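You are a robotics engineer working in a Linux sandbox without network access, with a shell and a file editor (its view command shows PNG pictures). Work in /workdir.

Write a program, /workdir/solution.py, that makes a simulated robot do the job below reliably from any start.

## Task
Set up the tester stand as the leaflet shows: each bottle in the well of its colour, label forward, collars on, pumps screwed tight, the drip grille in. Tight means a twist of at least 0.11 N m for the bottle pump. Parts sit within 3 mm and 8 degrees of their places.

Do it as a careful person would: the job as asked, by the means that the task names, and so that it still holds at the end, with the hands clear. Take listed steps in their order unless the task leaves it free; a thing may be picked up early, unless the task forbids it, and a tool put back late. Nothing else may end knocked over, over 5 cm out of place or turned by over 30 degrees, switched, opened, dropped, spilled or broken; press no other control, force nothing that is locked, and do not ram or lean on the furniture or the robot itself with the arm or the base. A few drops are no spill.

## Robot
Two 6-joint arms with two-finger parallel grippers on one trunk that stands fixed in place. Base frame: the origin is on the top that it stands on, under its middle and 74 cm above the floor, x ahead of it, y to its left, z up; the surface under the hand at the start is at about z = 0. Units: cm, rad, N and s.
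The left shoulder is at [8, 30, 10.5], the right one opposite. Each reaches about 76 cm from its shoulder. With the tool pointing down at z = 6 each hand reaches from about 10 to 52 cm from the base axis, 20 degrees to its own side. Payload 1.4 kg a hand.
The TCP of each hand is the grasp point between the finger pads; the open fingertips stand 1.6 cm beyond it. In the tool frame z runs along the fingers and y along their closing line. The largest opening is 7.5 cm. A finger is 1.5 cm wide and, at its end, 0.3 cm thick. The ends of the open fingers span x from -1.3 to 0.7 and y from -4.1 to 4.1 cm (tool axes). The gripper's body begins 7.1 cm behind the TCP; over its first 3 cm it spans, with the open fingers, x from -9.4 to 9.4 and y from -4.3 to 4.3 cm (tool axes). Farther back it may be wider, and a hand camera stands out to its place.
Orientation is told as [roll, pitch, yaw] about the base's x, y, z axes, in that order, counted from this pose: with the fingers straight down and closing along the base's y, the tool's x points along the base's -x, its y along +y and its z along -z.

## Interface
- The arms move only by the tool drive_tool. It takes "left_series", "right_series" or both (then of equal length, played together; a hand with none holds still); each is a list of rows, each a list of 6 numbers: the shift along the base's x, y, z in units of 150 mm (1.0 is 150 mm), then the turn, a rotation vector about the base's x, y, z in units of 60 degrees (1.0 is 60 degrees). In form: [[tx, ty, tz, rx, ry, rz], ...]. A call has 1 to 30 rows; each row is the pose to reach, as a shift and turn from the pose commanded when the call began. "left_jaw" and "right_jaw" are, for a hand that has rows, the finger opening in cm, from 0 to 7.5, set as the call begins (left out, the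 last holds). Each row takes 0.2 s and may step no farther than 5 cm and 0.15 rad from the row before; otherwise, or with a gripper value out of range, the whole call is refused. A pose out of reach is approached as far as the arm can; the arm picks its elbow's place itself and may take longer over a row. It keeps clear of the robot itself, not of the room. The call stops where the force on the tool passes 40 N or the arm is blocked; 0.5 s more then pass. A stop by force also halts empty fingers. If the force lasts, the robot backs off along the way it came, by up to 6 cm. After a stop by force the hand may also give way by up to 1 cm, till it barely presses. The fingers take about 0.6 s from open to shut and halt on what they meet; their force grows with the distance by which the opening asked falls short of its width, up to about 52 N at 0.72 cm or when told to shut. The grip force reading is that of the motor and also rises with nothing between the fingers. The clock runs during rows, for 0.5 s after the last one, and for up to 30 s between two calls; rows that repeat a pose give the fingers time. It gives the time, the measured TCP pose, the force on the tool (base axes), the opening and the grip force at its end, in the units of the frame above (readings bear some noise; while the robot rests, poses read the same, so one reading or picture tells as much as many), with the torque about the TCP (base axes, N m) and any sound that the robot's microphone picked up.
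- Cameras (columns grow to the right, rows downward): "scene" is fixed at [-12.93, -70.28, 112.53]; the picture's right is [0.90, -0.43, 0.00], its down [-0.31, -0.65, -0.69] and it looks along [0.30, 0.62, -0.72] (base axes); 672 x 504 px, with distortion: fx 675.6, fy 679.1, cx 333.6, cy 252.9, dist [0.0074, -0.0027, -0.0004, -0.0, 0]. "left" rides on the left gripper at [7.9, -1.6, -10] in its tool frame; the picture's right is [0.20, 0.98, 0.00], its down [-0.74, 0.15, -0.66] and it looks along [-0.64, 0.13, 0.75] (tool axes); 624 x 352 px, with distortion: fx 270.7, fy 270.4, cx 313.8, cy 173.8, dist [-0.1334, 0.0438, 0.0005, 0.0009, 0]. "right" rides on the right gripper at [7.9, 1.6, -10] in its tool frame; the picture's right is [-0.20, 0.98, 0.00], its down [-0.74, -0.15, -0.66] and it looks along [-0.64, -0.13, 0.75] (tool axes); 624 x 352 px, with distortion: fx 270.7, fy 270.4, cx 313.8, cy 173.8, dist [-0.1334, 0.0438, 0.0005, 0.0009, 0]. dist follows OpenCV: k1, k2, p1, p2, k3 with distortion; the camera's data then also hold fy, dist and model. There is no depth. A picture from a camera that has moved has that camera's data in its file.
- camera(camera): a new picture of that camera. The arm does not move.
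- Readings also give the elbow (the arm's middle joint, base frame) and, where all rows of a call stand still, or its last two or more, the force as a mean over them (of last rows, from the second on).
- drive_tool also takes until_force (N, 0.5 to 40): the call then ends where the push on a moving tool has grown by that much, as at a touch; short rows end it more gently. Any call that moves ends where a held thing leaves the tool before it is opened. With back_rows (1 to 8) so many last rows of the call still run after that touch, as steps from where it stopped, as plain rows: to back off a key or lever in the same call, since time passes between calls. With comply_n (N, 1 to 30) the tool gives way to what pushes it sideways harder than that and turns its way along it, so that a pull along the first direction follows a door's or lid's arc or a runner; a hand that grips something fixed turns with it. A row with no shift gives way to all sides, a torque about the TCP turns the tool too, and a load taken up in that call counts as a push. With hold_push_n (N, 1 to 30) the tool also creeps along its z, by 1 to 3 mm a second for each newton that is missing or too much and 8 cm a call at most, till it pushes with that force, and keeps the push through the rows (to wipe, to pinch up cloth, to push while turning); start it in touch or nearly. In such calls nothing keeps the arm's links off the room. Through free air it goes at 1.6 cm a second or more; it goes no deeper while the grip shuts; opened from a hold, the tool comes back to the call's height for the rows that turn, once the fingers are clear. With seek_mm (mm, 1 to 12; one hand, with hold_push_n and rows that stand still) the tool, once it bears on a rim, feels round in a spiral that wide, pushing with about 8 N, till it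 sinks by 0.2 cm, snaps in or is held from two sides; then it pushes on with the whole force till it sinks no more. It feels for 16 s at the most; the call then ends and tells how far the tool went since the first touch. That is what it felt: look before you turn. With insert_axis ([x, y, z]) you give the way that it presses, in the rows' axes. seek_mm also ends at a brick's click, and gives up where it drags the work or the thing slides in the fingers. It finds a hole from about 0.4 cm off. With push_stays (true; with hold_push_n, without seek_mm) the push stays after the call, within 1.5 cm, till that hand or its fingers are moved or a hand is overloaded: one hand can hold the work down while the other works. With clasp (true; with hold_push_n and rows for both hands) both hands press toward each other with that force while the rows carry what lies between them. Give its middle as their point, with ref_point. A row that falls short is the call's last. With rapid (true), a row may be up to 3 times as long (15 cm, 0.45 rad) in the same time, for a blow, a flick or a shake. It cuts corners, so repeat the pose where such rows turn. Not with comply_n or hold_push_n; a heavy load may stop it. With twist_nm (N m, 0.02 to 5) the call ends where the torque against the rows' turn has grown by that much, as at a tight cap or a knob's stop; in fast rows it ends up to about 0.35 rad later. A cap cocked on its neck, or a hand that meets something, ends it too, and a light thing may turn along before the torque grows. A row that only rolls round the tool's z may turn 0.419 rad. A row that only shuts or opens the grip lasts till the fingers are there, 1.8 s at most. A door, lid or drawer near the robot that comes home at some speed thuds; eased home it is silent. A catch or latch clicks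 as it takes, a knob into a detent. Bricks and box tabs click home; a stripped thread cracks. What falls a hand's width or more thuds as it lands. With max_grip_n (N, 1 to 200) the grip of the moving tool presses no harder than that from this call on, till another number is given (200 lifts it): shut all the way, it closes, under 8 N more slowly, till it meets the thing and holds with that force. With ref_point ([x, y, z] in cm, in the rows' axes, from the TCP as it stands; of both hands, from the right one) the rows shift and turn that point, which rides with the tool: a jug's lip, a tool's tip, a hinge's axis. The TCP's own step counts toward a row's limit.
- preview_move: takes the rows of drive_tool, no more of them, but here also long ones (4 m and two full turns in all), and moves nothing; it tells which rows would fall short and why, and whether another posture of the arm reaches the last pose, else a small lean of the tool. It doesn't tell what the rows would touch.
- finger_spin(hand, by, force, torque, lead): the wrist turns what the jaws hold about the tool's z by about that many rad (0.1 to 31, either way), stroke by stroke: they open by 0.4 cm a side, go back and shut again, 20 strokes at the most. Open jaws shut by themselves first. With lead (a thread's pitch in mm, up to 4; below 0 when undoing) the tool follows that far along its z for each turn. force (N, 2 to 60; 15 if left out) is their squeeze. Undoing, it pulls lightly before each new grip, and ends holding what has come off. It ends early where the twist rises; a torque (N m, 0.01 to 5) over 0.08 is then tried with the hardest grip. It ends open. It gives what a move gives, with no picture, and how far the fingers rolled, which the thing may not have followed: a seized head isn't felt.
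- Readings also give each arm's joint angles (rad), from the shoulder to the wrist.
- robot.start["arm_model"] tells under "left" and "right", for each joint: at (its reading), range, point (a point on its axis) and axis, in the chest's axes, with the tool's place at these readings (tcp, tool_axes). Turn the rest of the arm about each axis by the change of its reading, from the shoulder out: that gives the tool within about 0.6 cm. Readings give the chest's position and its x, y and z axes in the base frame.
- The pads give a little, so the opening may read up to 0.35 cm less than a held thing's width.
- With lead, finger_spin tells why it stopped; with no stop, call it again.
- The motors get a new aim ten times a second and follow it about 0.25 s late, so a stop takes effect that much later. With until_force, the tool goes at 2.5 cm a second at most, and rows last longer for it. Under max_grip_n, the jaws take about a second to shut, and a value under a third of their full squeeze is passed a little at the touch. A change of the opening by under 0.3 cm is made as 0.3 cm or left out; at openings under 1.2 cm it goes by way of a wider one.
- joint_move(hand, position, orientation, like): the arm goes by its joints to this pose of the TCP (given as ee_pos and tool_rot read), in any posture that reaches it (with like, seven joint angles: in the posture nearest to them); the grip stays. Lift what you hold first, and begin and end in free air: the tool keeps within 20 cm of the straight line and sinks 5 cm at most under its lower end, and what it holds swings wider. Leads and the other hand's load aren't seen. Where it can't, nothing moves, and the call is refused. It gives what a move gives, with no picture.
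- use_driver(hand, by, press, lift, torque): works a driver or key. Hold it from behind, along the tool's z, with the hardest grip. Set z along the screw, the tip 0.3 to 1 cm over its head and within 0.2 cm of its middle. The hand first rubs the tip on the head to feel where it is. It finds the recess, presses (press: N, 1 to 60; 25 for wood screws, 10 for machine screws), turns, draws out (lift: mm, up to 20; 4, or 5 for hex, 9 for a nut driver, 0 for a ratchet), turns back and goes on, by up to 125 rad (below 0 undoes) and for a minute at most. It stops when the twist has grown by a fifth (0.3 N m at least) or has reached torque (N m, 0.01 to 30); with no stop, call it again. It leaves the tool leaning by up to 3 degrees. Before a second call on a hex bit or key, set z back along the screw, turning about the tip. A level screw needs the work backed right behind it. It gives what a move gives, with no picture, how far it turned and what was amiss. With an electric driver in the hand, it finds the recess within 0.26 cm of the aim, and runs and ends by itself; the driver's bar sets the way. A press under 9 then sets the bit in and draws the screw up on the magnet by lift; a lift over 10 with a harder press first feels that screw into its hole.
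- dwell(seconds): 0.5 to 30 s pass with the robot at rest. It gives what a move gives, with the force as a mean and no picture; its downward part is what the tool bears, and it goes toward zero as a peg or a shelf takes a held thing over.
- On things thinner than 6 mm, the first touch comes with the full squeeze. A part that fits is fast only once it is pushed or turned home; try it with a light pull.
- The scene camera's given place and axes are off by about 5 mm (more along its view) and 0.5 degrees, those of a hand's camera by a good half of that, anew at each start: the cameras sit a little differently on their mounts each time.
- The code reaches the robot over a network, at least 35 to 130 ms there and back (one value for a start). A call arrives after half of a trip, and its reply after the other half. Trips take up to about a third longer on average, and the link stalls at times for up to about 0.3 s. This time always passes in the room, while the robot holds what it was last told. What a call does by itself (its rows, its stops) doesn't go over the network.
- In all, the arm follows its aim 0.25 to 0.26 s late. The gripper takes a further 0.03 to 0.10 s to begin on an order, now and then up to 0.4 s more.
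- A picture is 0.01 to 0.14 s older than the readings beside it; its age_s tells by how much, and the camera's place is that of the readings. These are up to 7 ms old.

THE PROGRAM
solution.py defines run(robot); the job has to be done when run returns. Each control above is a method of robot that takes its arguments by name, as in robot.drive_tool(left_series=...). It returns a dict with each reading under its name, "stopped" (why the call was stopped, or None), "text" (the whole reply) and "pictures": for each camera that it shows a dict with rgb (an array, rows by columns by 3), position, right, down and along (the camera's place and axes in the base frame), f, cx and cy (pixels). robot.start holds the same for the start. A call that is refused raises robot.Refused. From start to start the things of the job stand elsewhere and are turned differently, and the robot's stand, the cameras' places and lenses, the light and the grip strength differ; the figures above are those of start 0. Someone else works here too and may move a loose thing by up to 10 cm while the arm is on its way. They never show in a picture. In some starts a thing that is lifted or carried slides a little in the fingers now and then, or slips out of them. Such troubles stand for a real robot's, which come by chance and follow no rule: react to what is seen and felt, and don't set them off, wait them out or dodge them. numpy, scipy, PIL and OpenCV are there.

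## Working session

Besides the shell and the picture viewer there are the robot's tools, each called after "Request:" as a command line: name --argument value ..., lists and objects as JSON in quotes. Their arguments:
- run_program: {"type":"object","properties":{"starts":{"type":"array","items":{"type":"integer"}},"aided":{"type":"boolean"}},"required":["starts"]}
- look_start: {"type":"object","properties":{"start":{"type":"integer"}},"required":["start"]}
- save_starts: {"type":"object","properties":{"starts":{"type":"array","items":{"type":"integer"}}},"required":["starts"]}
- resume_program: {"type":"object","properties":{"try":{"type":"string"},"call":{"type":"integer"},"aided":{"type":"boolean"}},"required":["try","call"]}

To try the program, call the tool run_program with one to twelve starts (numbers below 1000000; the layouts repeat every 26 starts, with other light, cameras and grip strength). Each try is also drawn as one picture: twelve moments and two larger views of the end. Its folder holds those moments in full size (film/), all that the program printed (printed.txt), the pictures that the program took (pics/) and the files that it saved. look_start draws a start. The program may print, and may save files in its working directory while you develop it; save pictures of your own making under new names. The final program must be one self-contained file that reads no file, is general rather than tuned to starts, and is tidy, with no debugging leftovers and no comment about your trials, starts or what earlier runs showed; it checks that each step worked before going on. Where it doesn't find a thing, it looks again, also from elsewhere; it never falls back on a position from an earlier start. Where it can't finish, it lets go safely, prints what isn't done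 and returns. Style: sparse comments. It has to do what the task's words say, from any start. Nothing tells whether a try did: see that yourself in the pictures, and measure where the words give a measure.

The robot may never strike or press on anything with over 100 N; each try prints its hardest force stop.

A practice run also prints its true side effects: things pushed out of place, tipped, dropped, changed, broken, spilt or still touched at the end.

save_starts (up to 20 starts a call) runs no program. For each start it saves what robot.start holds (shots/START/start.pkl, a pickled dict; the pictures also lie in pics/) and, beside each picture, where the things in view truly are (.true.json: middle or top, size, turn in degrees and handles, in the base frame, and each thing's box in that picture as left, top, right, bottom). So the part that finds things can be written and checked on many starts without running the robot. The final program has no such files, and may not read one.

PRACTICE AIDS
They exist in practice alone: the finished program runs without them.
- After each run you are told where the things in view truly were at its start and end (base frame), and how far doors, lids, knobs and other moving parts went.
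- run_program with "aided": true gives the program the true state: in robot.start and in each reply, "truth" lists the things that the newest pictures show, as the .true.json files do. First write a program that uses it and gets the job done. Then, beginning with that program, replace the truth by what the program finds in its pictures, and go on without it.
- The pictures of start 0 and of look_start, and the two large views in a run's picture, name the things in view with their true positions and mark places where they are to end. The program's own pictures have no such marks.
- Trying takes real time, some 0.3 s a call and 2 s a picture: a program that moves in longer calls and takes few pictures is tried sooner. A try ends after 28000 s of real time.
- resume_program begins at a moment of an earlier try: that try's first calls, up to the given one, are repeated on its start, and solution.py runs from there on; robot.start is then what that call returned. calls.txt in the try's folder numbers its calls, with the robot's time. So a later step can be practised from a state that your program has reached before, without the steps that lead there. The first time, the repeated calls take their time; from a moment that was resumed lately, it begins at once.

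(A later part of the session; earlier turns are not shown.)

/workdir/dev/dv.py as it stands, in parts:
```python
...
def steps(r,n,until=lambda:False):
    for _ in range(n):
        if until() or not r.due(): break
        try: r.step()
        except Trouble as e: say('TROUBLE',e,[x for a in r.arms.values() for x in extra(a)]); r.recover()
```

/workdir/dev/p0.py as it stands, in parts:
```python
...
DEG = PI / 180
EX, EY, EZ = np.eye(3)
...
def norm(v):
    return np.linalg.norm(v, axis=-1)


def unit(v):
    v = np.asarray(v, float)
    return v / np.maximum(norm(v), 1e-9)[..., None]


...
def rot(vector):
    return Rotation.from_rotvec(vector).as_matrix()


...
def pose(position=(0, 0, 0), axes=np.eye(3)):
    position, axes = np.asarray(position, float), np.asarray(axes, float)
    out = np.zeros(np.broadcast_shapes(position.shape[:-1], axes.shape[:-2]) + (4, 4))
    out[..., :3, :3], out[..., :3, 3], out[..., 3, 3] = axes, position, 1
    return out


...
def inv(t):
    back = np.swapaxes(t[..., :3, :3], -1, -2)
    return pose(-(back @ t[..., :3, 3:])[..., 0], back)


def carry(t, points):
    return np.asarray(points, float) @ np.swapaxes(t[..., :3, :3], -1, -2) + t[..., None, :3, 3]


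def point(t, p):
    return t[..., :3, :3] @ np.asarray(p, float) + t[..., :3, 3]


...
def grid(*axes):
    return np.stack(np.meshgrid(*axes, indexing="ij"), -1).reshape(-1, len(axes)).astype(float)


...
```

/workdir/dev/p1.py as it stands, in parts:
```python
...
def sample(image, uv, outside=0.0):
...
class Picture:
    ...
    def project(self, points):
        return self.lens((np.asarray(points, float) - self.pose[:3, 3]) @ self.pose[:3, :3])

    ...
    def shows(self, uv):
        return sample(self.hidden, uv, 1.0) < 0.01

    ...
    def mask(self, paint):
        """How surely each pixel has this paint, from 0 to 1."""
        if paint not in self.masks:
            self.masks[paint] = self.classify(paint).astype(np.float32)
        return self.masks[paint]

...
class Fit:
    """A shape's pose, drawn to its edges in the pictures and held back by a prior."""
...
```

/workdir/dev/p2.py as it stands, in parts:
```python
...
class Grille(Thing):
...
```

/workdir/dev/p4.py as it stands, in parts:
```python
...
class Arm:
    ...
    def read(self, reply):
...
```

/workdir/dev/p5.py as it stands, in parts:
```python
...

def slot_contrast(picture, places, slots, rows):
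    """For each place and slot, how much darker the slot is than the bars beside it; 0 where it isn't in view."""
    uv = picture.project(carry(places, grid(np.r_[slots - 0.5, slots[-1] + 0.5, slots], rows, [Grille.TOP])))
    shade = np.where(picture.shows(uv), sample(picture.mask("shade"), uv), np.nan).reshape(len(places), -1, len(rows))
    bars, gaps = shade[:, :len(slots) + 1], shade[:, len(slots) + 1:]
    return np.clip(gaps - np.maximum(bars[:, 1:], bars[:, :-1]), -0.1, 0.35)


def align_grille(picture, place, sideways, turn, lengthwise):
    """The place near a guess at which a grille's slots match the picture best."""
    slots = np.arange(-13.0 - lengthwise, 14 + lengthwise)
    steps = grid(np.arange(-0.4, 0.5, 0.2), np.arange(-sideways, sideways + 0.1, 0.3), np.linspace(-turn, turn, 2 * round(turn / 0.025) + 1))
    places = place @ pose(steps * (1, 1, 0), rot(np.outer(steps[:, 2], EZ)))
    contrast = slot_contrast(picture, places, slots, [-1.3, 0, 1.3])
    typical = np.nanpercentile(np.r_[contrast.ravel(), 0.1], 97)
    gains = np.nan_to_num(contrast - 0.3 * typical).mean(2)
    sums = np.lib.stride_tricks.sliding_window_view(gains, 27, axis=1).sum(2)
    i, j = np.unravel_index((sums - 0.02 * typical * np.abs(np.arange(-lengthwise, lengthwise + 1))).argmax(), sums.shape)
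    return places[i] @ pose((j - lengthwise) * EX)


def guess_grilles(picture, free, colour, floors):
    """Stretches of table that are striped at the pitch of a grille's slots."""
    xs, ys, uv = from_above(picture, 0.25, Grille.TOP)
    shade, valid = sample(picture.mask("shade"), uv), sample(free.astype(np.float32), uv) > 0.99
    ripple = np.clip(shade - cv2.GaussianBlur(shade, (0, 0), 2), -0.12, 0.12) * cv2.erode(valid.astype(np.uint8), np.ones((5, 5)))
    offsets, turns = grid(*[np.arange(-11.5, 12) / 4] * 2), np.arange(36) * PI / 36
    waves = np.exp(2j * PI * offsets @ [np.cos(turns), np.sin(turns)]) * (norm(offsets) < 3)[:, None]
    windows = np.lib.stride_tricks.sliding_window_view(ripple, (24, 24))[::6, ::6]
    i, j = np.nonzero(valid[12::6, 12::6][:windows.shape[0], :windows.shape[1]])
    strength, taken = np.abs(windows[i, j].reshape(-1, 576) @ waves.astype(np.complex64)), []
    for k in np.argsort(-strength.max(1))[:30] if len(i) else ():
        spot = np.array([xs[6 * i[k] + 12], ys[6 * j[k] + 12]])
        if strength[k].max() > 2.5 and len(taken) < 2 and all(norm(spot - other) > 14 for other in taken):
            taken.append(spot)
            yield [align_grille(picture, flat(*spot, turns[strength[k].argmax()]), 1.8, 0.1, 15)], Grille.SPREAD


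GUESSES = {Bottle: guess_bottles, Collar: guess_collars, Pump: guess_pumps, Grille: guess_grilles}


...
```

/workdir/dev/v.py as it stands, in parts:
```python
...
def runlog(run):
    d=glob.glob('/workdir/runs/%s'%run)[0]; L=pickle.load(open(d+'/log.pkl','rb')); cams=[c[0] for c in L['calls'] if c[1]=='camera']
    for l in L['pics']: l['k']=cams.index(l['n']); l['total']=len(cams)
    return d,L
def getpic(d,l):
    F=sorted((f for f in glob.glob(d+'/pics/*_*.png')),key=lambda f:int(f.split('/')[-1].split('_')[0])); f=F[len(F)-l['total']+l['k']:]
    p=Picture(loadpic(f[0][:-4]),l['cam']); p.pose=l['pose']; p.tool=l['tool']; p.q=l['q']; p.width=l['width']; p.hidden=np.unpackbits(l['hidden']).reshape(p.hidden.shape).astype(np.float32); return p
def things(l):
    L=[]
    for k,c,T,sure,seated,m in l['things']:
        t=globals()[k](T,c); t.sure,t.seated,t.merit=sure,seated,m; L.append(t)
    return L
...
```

Request:
run_program --starts '[4]'

```text
start 4: the program ran to its end; ended at 2119 s after 997 calls; force stops 2, the hardest at 42 N; side effects: none; picture: runs/010_start4/film.png
truly, at the start (base frame, cm): blue tester bottle middle [41.4, 3.0, 5.7], turned -67.0 degrees; tester collar middle [43.7, -6.6, 0.5], turned -39.0 degrees; orange tester bottle middle [32.9, 16.9, 5.7], turned -69.0 degrees; tester collar middle [24.5, -9.8, 0.5], turned 146.0 degrees; green tester bottle middle [42.1, 14.8, 5.7], turned 31.0 degrees; tester collar middle [16.1, -17.1, 0.5], turned 4.0 degrees; pink tester bottle middle [46.1, -14.1, 5.7], turned 100.0 degrees; tester collar middle [42.9, -66.2, 0.5], turned 141.0 degrees; drip grille middle [15.1, 5.0, 0.7], turned -105.0 degrees; bottle pump middle [18.9, -56.5, 1.5], turned -106.0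 degrees; bottle pump middle [20.4, -63.9, 1.5], turned 147.0 degrees; bottle pump middle [18.5, -38.4, 1.5], turned -46.0 degrees; bottle pump middle [20.5, -48.8, 1.5], turned -103.0 degrees; leaflet middle [64.2, -35.6, 13.3], turned -90.0 degrees; sealed cotton pads carton middle [68.0, 27.0, 4.5], turned -89.0 degrees; sealed tint gloves carton middle [68.0, 55.0, 4.5], turned -82.0 degrees
truly, at the end (base frame, cm): blue tester bottle middle [41.4, 3.0, 5.7], turned -67.0 degrees; tester collar middle [43.7, -6.6, 0.5], turned -39.0 degrees; orange tester bottle middle [32.9, 16.9, 5.7], turned -69.0 degrees; tester collar middle [24.5, -9.8, 0.5], turned 146.0 degrees; green tester bottle middle [42.1, 14.8, 5.7], turned 31.0 degrees; tester collar middle [16.1, -17.1, 0.5], turned 4.0 degrees; pink tester bottle middle [46.1, -14.1, 5.7], turned 100.0 degrees; tester collar middle [42.9, -66.2, 0.5], turned 141.0 degrees; drip grille middle [28.6, -37.5, 3.9], turned 48.0 degrees; bottle pump middle [18.9, -56.5, 1.5], turned -106.0 degrees; bottle pump middle [20.4, -63.9, 1.5], turned 147.0 degrees; bottle pump middle [18.5, -38.4, 1.6], turned -47.0 degrees; bottle pump middle [17.9, -45.7, 1.6], turned -60.0 degrees; leaflet middle [64.2, -35.6, 13.3], turned -90.0 degrees
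st at 42 N']
#517   doubt pump [ 15. -47.   2.]
#533 TROUBLE no grille can be taken ['stops so far: 2, the hardest at 42 N', 'stops so far: 2, the hardest at 42 N']
#561 TROUBLE no grille can be taken ['stops so far: 2, the hardest at 42 N', 'stops so far: 2, the hardest at 42 N']
#571   doubt pump [ 15. -46.   2.]
#586   doubt orange bottle [33. 17. -0.]
#588 TROUBLE no grille can be taken ['stops so far: 2, the hardest at 42 N', 'stops so far: 2, the hardest at 42 N']
#614   doubt orange bottle [33. 17. -1.]
#616 TROUBLE no grille can be taken ['stops so far: 2, the hardest at 42 N', 'stops so far: 2, the hardest at 42 N']
#644 TROUBLE no grille can be taken ['stops so far: 2, the hardest at 42 N', 'stops so far: 2, the hardest at 42 N']
#654   doubt blue bottle [41.  2. -0.]
#671 TROUBLE no grille can be taken ['stops so far: 2, the hardest at 42 N', 'stops so far: 2, the hardest at 42 N']
#700 TROUBLE no grille can be taken ['stops so far: 2, the hardest at 42 N', 'stops so far: 2, the hardest at 42 N']
#730 TROUBLE no grille can be taken ['stops so far: 2, the hardest at 42 N', 'stops so far: 2, the hardest at 42 N']
#733   doubt pump [ 15. -47.   2.]
#755 TROUBLE no grille can be taken ['stops so far: 2, the hardest at 42 N', 'stops so far: 2, the hardest at 42 N']
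#766   doubt blue bottle [41.  2. -0.]
#783 TROUBLE no grille can be taken ['stops so far: 2, the hardest at 42 N', 'stops so far: 2, the hardest at 42 N']
#809 TROUBLE no grille can be taken ['stops so far: 2, the hardest at 42 N', 'stops so far: 2, the hardest at 42 N']
#836   doubt pump [ 15. -47.   2.]
#838 TROUBLE no grille can be taken ['stops so far: 2, the hardest at 42 N', 'stops so far: 2, the hardest at 42 N']
#858   doubt green bottle [42. 15. -1.]
#858   doubt orange bottle [32. 17. -1.]
#864 TROUBLE no grille can be taken ['stops so far: 2, the hardest at 42 N', 'stops so far: 2, the hardest at 42 N']
#891 TROUBLE no grille can be taken ['stops so far: 2, the hardest at 42 N', 'stops so far: 2, the hardest at 42 N']
#918 TROUBLE no grille can be taken ['stops so far: 2, the hardest at 42 N', 'stops so far: 2, the hardest at 42 N']
#946 TROUBLE no grille can be taken ['stops so far: 2, the hardest at 42 N', 'stops so far: 2, the hardest at 42 N']
#971 TROUBLE no grille can be taken ['stops so far: 2, the hardest at 42 N', 'stops so far: 2, the hardest at 42 N']
#997 TROUBLE no grille can be taken ['stops so far: 2, the hardest at 42 N', 'stops so far: 2, the hardest at 42 N']
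```

```bash
cd /workdir; head -60 runs/010_start4/printed.txt | cut -c1-230
```

```text
#37 survey 90.8 []
#37 PICK grille right cost 7.2 lean 16 open 6.0 FINAL [15.  5.  0.] t 91
#46   load True q 0.56 (-1.09 0.03 -0.02|-0.3 0.4 -1.5)
#46   held w 3.53 q 0.56 (-0.99 0.09 0.34|-1.0 -0.5 -1.0)
#46 PUT grille right cost 4.2 lean 16 open 5.9 FINAL t 105
#48   load True q 0.63 (2.01 0.11 -0.01|0.4 -0.1 1.1)
#48 TROUBLE the grille has slid in the fingers []
#48 PUT grille right cost 4.7 lean 16 open 5.9 FINAL t 111
#59   load True q 0.50 (-1.97 0.35 -0.03|-0.7 -0.2 -0.5)
#67   hover (0.05 -0.09 -0.01|-0.0 -0.2 0.2) S err (0.15 0.02 -0.02|-0.0 0.1 -0.2)
#68   sink -0.3 False (0.12 0.17 0.37|0.6 -0.2 -0.6) [-0.4, 0.9, 9.6]
#70   load True q 0.74 (-1.98 -0.15 -0.06|0.6 -1.2 1.0)
#75   load True q 0.69 (2.01 -0.00 -0.01|0.3 -0.1 0.1)
#80   load True q 0.64 (2.00 0.00 -0.00|0.1 -0.0 0.0)
#85   load True q 0.63 (0.99 -0.00 0.01|-0.0 0.1 -0.1)
#87   hover (-0.01 -0.03 -0.12|-0.2 -0.1 -0.1) S err (0.05 -0.04 -0.04|0.3 0.1 -0.2)
#88   sink -0.3 False (0.16 -0.10 0.38|-0.1 -0.2 -0.1) [-0.7, 0.8, 9.2]
#90   load True q 0.72 (-1.98 0.00 -0.01|0.1 -0.9 0.1)
#95   load True q 0.69 (1.01 -0.00 -0.01|0.1 -0.1 0.1)
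#108   hover (-0.03 -0.01 -0.00|0.0 -0.0 0.2) S err (0.01 0.05 -0.01|-0.1 0.1 0.2)
#109   sink -0.3 True (0.22 0.05 0.37|0.2 -0.4 -0.3) [-0.5, -0.3, 7.7]
#112   CONFIRM grille False q 0.46 [-0.05  1.62  0.42] dz 0.67
#112 TROUBLE the grille is not in its seat []
#112 PICK grille right cost 13.5 lean -0 open 6.0 FINAL [ 29. -26.   3.] t 169
#120   load True q 0.87 (2.02 0.01 0.05|-0.4 -0.0 -0.3)
#120   held w 3.53 q 0.87 (1.99 0.01 0.13|-0.7 -0.3 -0.5)
#120 PUT grille right cost 7.9 lean 0 open 5.9 spot [ 30. -30.] t 178
#125   sink -0.8 False (0.18 -0.02 0.44|0.1 -0.9 -0.3) [0.3, -1.0, 10.5]
#128   doubt grille [  2. -57.   0.]
#128   doubt grille [  2. -57.   0.]
#132 PICK grille right cost 11.6 lean 24 open 6.0 FINAL [  4. -52.   0.] t 196
#134   doubt pump [ 16. -56.   2.]
#140   load True q 0.50 (2.42 -0.31 0.11|0.2 -0.8 -1.2)
#140   held w 3.53 q 0.50 (-2.10 -0.11 1.02|-1.0 -0.7 -0.7)
#140 PUT grille right cost 4.8 lean 25 open 5.9 FINAL t 206
#142   load True q 0.55 (1.94 -0.13 -0.45|0.8 6.6 -0.5)
#142 TROUBLE the grille has slid in the fingers []
#142 PUT grille right cost 3.9 lean 18 open 5.9 FINAL t 210
#144   load True q 0.56 (-2.57 0.07 -0.65|-0.0 12.8 -0.0)
#144 TROUBLE the grille has slid in the fingers []
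#144 PUT grille right cost 1.5 lean 5 open 5.9 FINAL t 212
#146   load True q 0.66 (-2.30 0.10 -0.14|-1.1 11.3 0.6)
#146 TROUBLE the grille has slid in the fingers []
#146 PUT grille right cost 1.3 lean -6 open 5.9 FINAL t 214
#148   load True q 0.58 (-0.27 0.02 -0.21|-0.6 9.7 0.1)
#148 TROUBLE the grille has slid in the fingers []
#148 PUT grille right cost 1.1 lean -16 open 5.9 FINAL t 216
#150   load True q 0.56 (-0.08 0.01 0.14|-0.3 8.5 0.6)
#152   load True q 0.50 (-0.16 0.19 0.03|0.2 7.7 1.4)
#157   load True q 0.50 (-0.12 0.01 -0.15|0.6 4.9 0.3)
#158 TROUBLE the right arm was stopped: stopped in row 3 (right hand): the force on the tool passed its limit at 40 N (the readings are from after the stop); the commanded pose is now the measured one ['stops so far: 1, the hardes
#158 PUT grille right cost 1.9 lean -37 open 5.1 FINAL t 225
#160   load True q 0.50 (0.31 -0.13 0.83|-0.3 -4.7 0.0)
#160 TROUBLE the grille has slid in the fingers ['stops so far: 1, the hardest at 40 N']
#160 PUT grille right cost 8.5 lean -32 open 5.1 spot [-32. -16.] t 226
#162   load True q 0.50 (-0.73 0.15 -1.45|0.0 9.0 -1.2)
#162 TROUBLE the grille has slid in the fingers ['stops so far: 1, the hardest at 40 N']
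#162 PUT grille right cost 0.7 lean -41 open 5.1 FINAL t 231
#164   load True q 0.50 (0.05 0.55 0.16|1.2 -1.7 -0.9)
#166   load True q 0.50 (-0.09 -0.24 -0.40|-1.0 3.7 -0.8)
```

```bash
cd /workdir/dev; python v.py 010_start4 1.3 44 46 48 59 67 112
```

```text
(no output)
```

View /tmp/a.png

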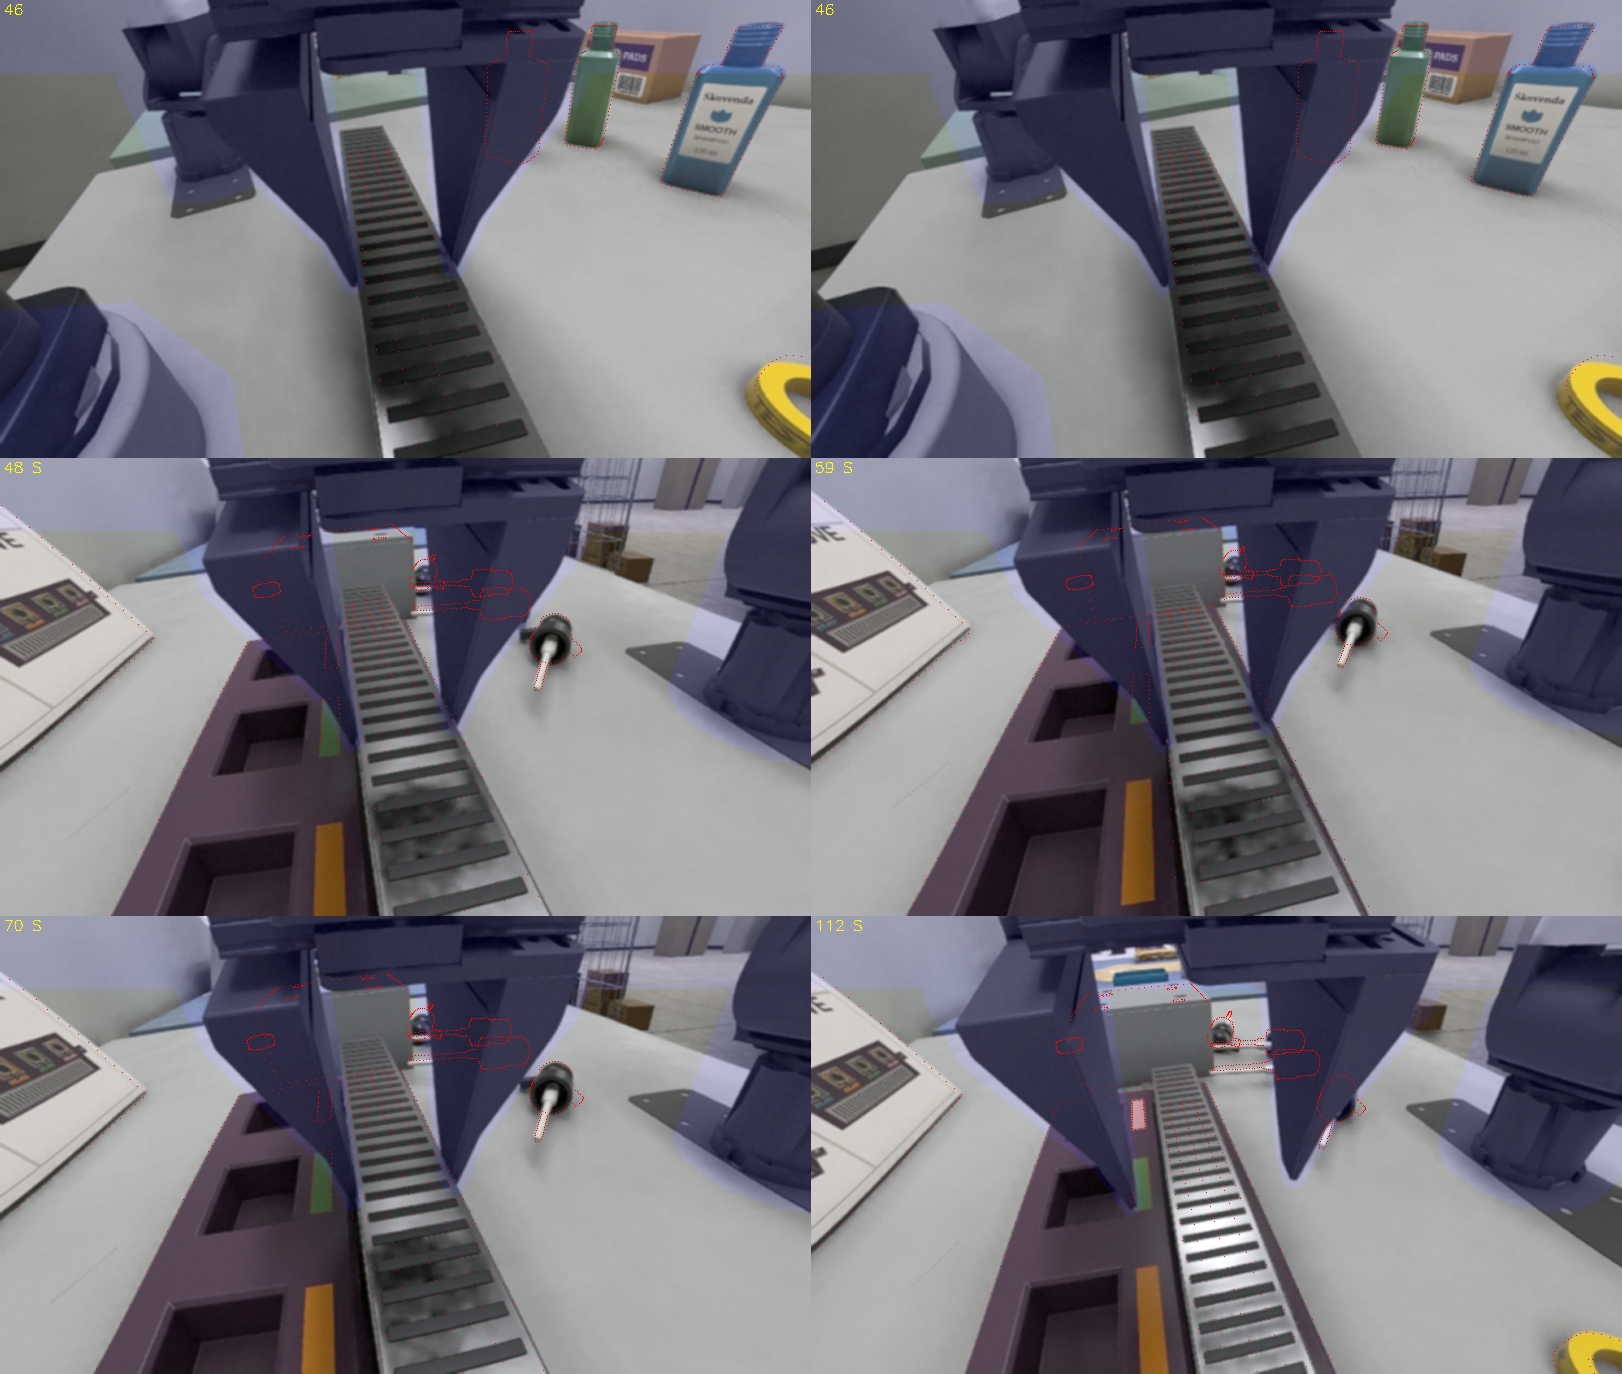

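```bash
cd /workdir/dev; python v.py 010_start4 .85 128 132 134 136 140 142 144 146 150; cat > g2.py <<'EOF'
from v import *
d,L=runlog('010_start4')
for l in L['pics']:
    if l['n'] in (39,41,46,48,59,70,112,114,120,128,134,140):
        p=getpic(d,l); G=[t for t in things(l) if isinstance(t,Grille)]
        if not G: continue
        T=G[0].pose if not l['grip'] else l['tool']@list(l['grip'].values())[0]
        slots=np.arange(-17.,18); rows=np.linspace(-1.2,1.2,7)
        uv=p.project(carry(T,grid(np.r_[slots-.5,slots[-1]+.5,slots],rows,[1.4]))); sh=np.where(p.shows(uv),sample(p.mask('shade'),uv),np.nan).reshape(-1,7).mean(1)
        b,g=sh[:len(slots)+1],sh[len(slots)+1:]; c=g-np.maximum(b[1:],b[:-1])
        print(l['n'],' '.join(('|' if s in(-13,14) else '')+('.' if np.isnan(x) else '%d'%(100*x)) for s,x in zip(slots,c)))
EOF
python g2.py
```

```text
39 . . . . |. . . . . . . . . 30 40 58 87 92 90 84 83 79 74 71 64 62 58 53 53 44 41 |36 32 -57 0
41 . . . . |. . . . . . . . . 18 23 31 52 66 81 85 92 86 80 75 70 65 59 56 52 45 37 |34 29 23 21
46 . . . . |. . . . . . . 30 34 33 46 . . . 86 73 58 37 23 10 -3 -5 -12 -12 -17 -15 -14 |-13 -8 -11 -30
48 . . . . |. . . . . . . . 0 -24 -17 69 117 . . 94 87 74 64 61 58 46 38 36 24 24 16 |14 11 7 8
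59 . . . . |. . . . . . -5 -34 -26 73 118 . . 97 88 76 67 60 53 44 35 31 21 17 12 9 7 |0 3 -2 -7
70 . . . . |. . . . . . . . -3 -44 -38 11 125 121 116 100 89 74 52 19 -9 -29 -39 -42 -39 -27 -9 |8 12 12 8
112 . . . . |. . . . . . . . 63 69 87 135 156 151 120 66 0 -58 -84 -91 -86 -75 -40 5 38 46 28 |-4 -30 -33 -23
114 . . . . |. . . . . . . . . . 119 128 110 101 104 113 119 150 158 161 157 149 142 131 120 109 93 |86 78 71 63
120 . . . . |. . . . . . . . 119 56 24 -14 3 31 89 133 142 122 98 93 83 72 62 55 47 41 35 |32 22 . .
128 60 64 70 73 |73 35 26 14 3 12 39 98 130 136 . . . . . . . . . . . . . . . . . |. . . .
134 8 10 14 17 |21 23 27 32 34 38 42 45 48 52 55 58 63 69 75 64 -78 16 . . . . . . . . . |. . . .
140 0 2 2 0 |-1 -1 -5 -12 -19 -27 -38 -44 -48 -54 -47 -42 -29 . . . 1 1 0 -1 -3 . . . . . . |. . . .
```

View /tmp/a.png

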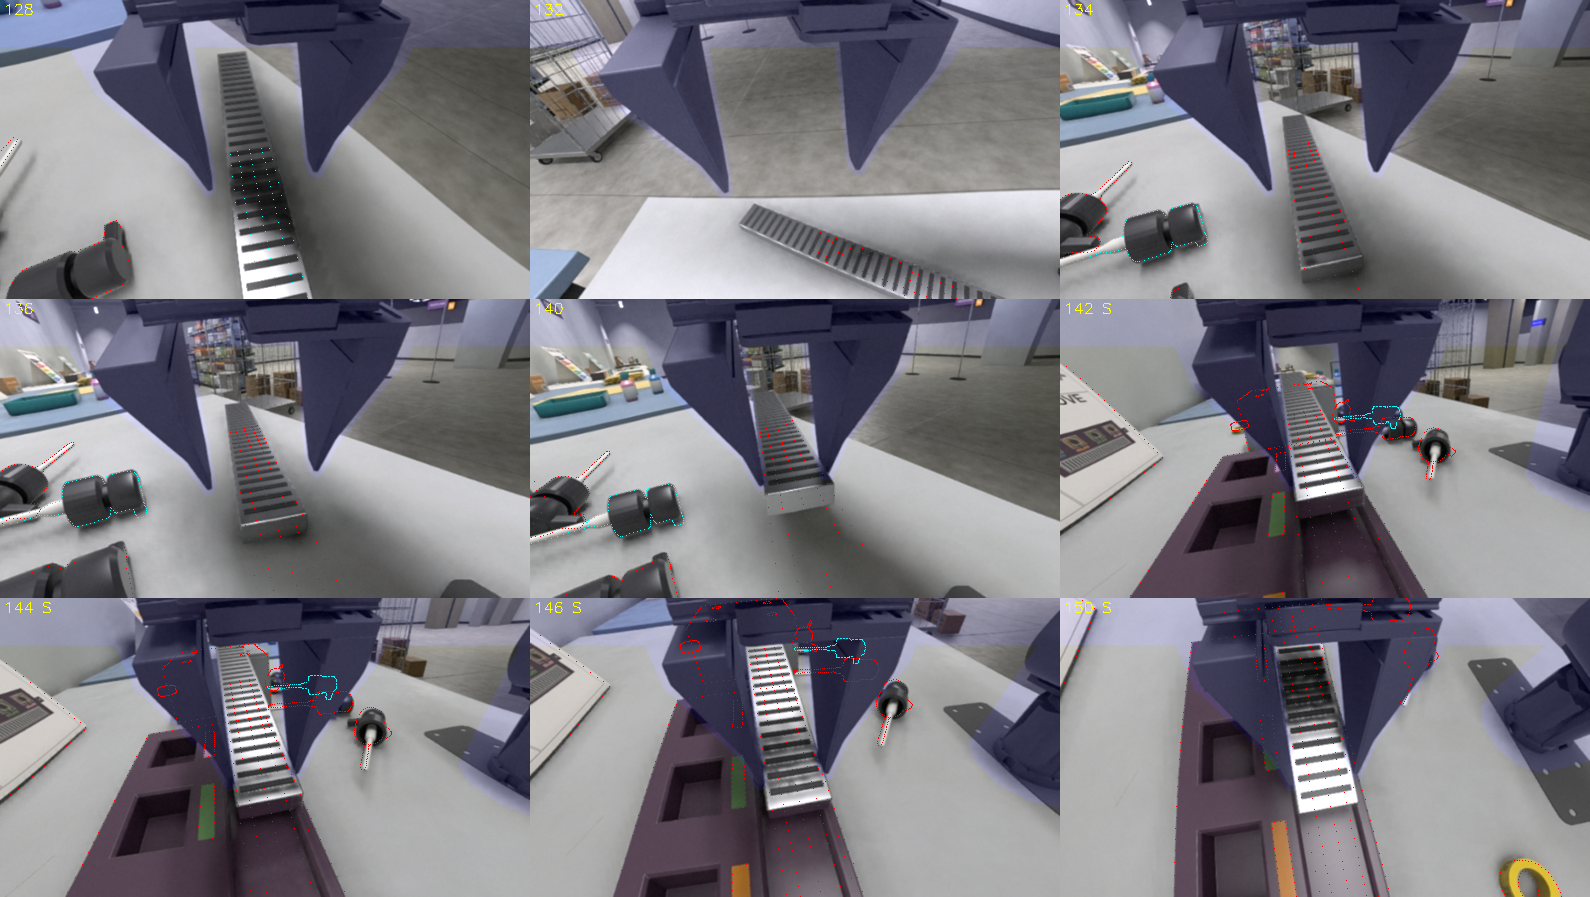

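```bash
cd /workdir/dev; python - <<'EOF'
s=open('p5.py').read()
a=s.index('def slot_contrast'); b=s.index('def guess_grilles')
new='''def slot_contrast(picture, places, slots, rows):
    """For each place, slot and group of rows, how much darker the slot is than the bars beside it; nan out of view."""
    uv = picture.project(carry(places, grid(np.r_[slots - 0.5, slots[-1] + 0.5, slots], np.ravel(rows), [Grille.TOP])))
    shade = np.where(picture.shows(uv), sample(picture.mask("shade"), uv), np.nan)
    bars, gaps = np.split(shade.reshape(len(places), -1, *np.shape(rows)).mean(3), [len(slots) + 1], 1)
    return gaps - np.maximum(bars[:, 1:], bars[:, :-1])


def best_run(gains, reach):
    """The row of gains, and the shift along it, at which a grille's slots gain most."""
    sums = np.lib.stride_tricks.sliding_window_view(np.nan_to_num(gains), len(Grille.SLOTS), axis=1).sum(2)
    row, shift = np.unravel_index((sums - 0.003 * np.abs(np.arange(-reach, reach + 1))).argmax(), sums.shape)
    return row, shift - reach


def count_slots(picture, place):
    """How many slots farther on the grille truly lies, or None where neither of its ends is plain to see."""
    slots = np.arange(-36.0, 37)
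    contrast = slot_contrast(picture, place[None], slots, [np.linspace(-1, 1, 7)])[0, :, 0]
    shares = np.clip(contrast / ndimage.maximum_filter1d(np.maximum(np.nan_to_num(contrast), 0.08), 5), 0, 1)
    shift = best_run(np.minimum(shares[None, 3:-3], 0.7) - 0.35, 20)[1]
    for side in (-1, 1):
        last = 36 + shift + 13 * side
        inner, outer = last - side * np.arange(4), last + side * np.arange(1, 3)
        if (shares[inner] > 0.5).all() and (contrast[inner] > 0.07).all() and (shares[outer] < 0.3).all():
            return shift
    return None


def align_grille(picture, place, sideways=0.3, turn=0.025, lengthwise=0):
    """The place near a guess at which a grille's slots match the picture best."""
    phases, slots = np.arange(-0.4, 0.5, 0.2), np.arange(-13.0 - lengthwise, 14 + lengthwise)

    def best(steps, rows):
        places = place @ pose(steps[:, :3] + Grille.TOP * EZ, rot(steps[:, 3:])) @ pose(-Grille.TOP * EZ)
        gains = np.sqrt(np.clip(slot_contrast(picture, places, slots, rows), 0, 0.5)).mean(2) - 0.2
        k, shift = best_run(gains - 0.004 * norm(steps * (1, 1, 1, 15, 15, 15))[:, None], lengthwise)
        return places[k] @ pose(shift * EX)

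    def in_plane(side, angle):
        return grid(phases, np.arange(-side, side + 0.01, 0.15 + 0.15 * (side > 0.5)), [0], [0], [0], np.linspace(-angle, angle, 7))

    place = best(in_plane(sideways, turn), [[-1.3], [0], [1.3]])
    toward = unit(point(inv(place), picture.pose[:3, 3]) * (0, 1, 1) - Grille.TOP * EZ)
    along, nearer, pitch = grid(phases, np.arange(-1.2, 1.21, 0.15), np.arange(-0.056, 0.06, 0.007)).T
    place = best(np.c_[np.outer(along, EX) + np.outer(nearer, toward), np.outer(pitch, np.cross(EX, toward))], [[-0.5, 0.5]])
    place = best(in_plane(0.3, 0.025), [[-1.3], [0], [1.3]])
    return place @ pose((count_slots(picture, place) or 0) * EX)


'''
s=s[:a]+new+s[b:]
open('p5.py','w').write(s)
EOF
cat > g2.py <<'EOF'
from v import *
d,L=runlog('010_start4')
G0=None
for l in L['pics']:
    if l['n']<130 and l['cam']!='scene':
        p=getpic(d,l); G=[t for t in things(l) if isinstance(t,Grille)]
        if not G: continue
        T=G[0].pose if not l['grip'] else l['tool']@list(l['grip'].values())[0]
        if not p.shows(p.project(carry(T,G[0].skin))).mean()>.2: continue
        t0=time.time(); A=align_grille(p,T); t1=time.time()-t0
        f=Fit(G[0].draw,A,[p],(.2,.2,.3,.03,.02,.02),(2,2))
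        c=slot_contrast(p,f.pose[None],np.arange(-16.,17),[np.linspace(-1,1,7)])[0,:,0]
        print(l['n'],'%.2fs q%.2f'%(t1,f.quality),count_slots(p,f.pose),((inv(l['tool'])@f.pose) if l['grip'] else f.pose)[:3,3].round(2),'tilt',(f.pose[2,:2]/DEG).round(1),' '.join(('|' if s in(-13,14) else '')+('.' if np.isnan(x) else '%d'%(100*x)) for s,x in zip(range(-16,17),c)))
EOF
python g2.py
```

```text
13 0.05s q0.57 0 [14.    4.8  -0.04] tilt [-0.1  3.6] -2 -8 -40 |17 17 20 22 19 . . . . . . . . . . . . . . . . . . . . . . |. . .
23 0.04s q0.97 0 [14.69  4.97 -0.05] tilt [0.8 0.1] 0 -6 -20 |102 105 106 109 111 121 127 131 137 140 147 140 142 143 148 . . . . . . . . . . . . |. . .
26 0.04s q0.98 0 [14.71  5.    0.13] tilt [-0.2 -0.2] -1 -3 3 |77 80 84 90 94 100 105 . . . . . . . . . . . . . . . 125 123 120 . . |. . .
32 0.04s q0.40 None [14.85  5.1   0.31] tilt [-0.6 -0.2] 0 . . |. . . . . . . . . . . . . . . . . . . . . . . . 33 35 34 |-29 -8 -15
39 0.04s q0.87 0 [14.55  5.09  0.35] tilt [0.6 1. ] . . . |. . . . . . . 26 40 56 88 91 90 83 82 78 74 69 65 62 58 55 51 42 41 36 31 |-58 0 0
41 0.03s q0.78 0 [14.46  5.27  0.41] tilt [1.2 0.8] . . . |. . . . . 13 21 32 53 65 81 84 91 87 78 75 71 64 58 56 52 45 36 31 25 22 21 |-58 -1 0
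46 0.04s q0.51 None [-3.48 -0.11  3.48] tilt [0.8 0.6] . . . |. . . 25 26 27 39 58 81 93 106 100 89 79 67 57 46 41 30 22 12 9 0 1 -5 -7 -18 |-21 0 -15
48 0.04s q0.56 None [-0.31  0.04  2.3 ] tilt [-0.1 -0.2] . . . |. . . . . . -9 -28 -20 63 122 107 108 95 87 77 67 62 57 45 38 36 24 18 14 6 4 |-3 -1 -8
50 0.04s q0.58 -2 [-0.3   0.05  2.28] tilt [-1.1  0.3] . . . |. . . . . . -9 -49 -39 38 105 100 105 94 86 77 67 62 57 50 42 34 21 18 13 4 0 |-5 -2 -8
52 0.04s q0.53 -5 [-3.15  0.03  3.17] tilt [-1.1  0.1] . . . |. . . -7 -38 -30 42 110 99 106 93 85 77 69 62 57 50 44 35 23 18 13 4 1 -5 -3 -9 |-13 0 -1
57 0.05s q0.51 None [-3.15  0.03  3.16] tilt [-0.8 -0.3] . . . |. . . -15 -39 -30 54 115 106 108 96 87 76 66 60 58 51 40 35 24 16 13 3 0 -6 -3 -11 |-13 0 -1
59 0.04s q0.60 3 [-0.5  -0.03  2.54] tilt [0.7 0.6] . . . |. . . . . . -7 -30 -23 70 124 109 109 97 89 78 68 62 57 47 38 37 25 24 18 15 13 |8 7 9
63 0.04s q0.50 None [0.85 0.12 1.73] tilt [-1.3  0.6] . . . |. . . . . . . 20 -16 -26 56 116 109 114 97 85 78 67 62 59 46 33 23 10 -1 -9 -12 |-15 -14 -5
70 0.04s q0.65 None [1.58 0.05 1.73] tilt [0.2 0.1] . . . |. . . . . . . . -4 -40 -32 0 125 120 117 105 91 84 71 65 62 55 44 37 29 20 13 |10 1 1
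75 0.04s q0.70 None [3.51 0.08 1.18] tilt [-1. -0.] . . . |. . . . . . . . . . -12 -50 -40 9 107 108 113 102 91 86 73 68 64 56 47 39 31 |23 18 11
80 0.04s q0.47 None [0.8  0.08 1.79] tilt [-1.   0.5] . . . |. . . . . . . -15 -20 -38 0 112 108 111 100 91 83 71 66 62 56 46 38 29 17 8 2 |-5 -6 -11
85 0.04s q0.35 -3 [ 0.06 -0.49  3.69] tilt [3.7 0. ] . . . |. . . . . . . 11 -8 27 2 -114 -15 87 111 100 91 81 70 65 62 55 41 30 5 -7 -18 |-18 -7 0
90 0.04s q0.59 None [-0.34  0.05  2.26] tilt [0.3 0.5] . . . |. . . . . . 16 -27 -45 -39 118 128 120 108 97 85 77 70 63 59 49 40 37 25 18 8 8 |-1 -1 -5
95 0.09s q0.45 None [0.16 0.1  1.67] tilt [-2.6 -0.2] . . . |. . . . . . . -23 19 9 107 110 112 102 93 83 73 66 62 56 47 34 14 0 -10 -21 -17 |-17 -5 1
99 0.04s q0.65 3 [-0.58 -0.03  2.55] tilt [ 0.2 -0.2] . . . |. . . . . . 0 -37 -27 -9 110 118 116 104 97 84 76 69 63 58 49 41 38 26 24 17 17 |13 8 12
104 0.04s q0.55 None [-0.64 -0.04  2.62] tilt [ 0.4 -0.3] . . . |. . . . . . 0 -34 -26 -13 110 119 116 103 96 85 75 70 63 60 48 41 38 25 24 17 16 |10 7 8
112 0.04s q0.89 5 [ 29.44 -25.77   2.9 ] tilt [1.4 0.4] . . . |. . . . . . . . 65 71 91 139 157 163 158 144 128 112 100 90 80 72 64 59 48 44 39 |35 29 27
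114 0.04s q0.95 0 [ 29.38 -30.83   2.97] tilt [1.5 0.6] . . . |. . . 118 129 109 101 106 115 120 151 160 161 157 153 142 132 122 111 95 86 80 72 64 58 51 51 |-14 -2 -2
116 0.04s q0.96 None [ 29.42 -25.8    2.89] tilt [1.4 0.3] . . . |. . . . . . 126 118 78 72 77 92 115 149 172 164 152 137 121 103 93 85 75 67 61 56 49 |45 41 39
120 0.04s q0.88 None [ 0.07 -0.03  2.12] tilt [ 1.5 -0.2] . . . |. . . . . . . 122 119 51 18 -17 -20 6 71 134 156 136 115 105 93 82 73 63 56 50 43 |39 . .
122 0.04s q0.73 None [-1.93 -0.06  2.14] tilt [-1.2 -0.1] . . . |. . . . . 126 117 80 11 -25 0 26 47 75 78 85 81 66 64 62 58 55 52 47 43 38 . |. . .
128 0.04s q0.86 None [  3.18 -54.59   0.48] tilt [-1.2  0.1] 32 37 40 |43 47 50 53 57 59 66 70 70 70 36 26 10 1 11 43 103 136 140 . . . . . . . . |. . .
```

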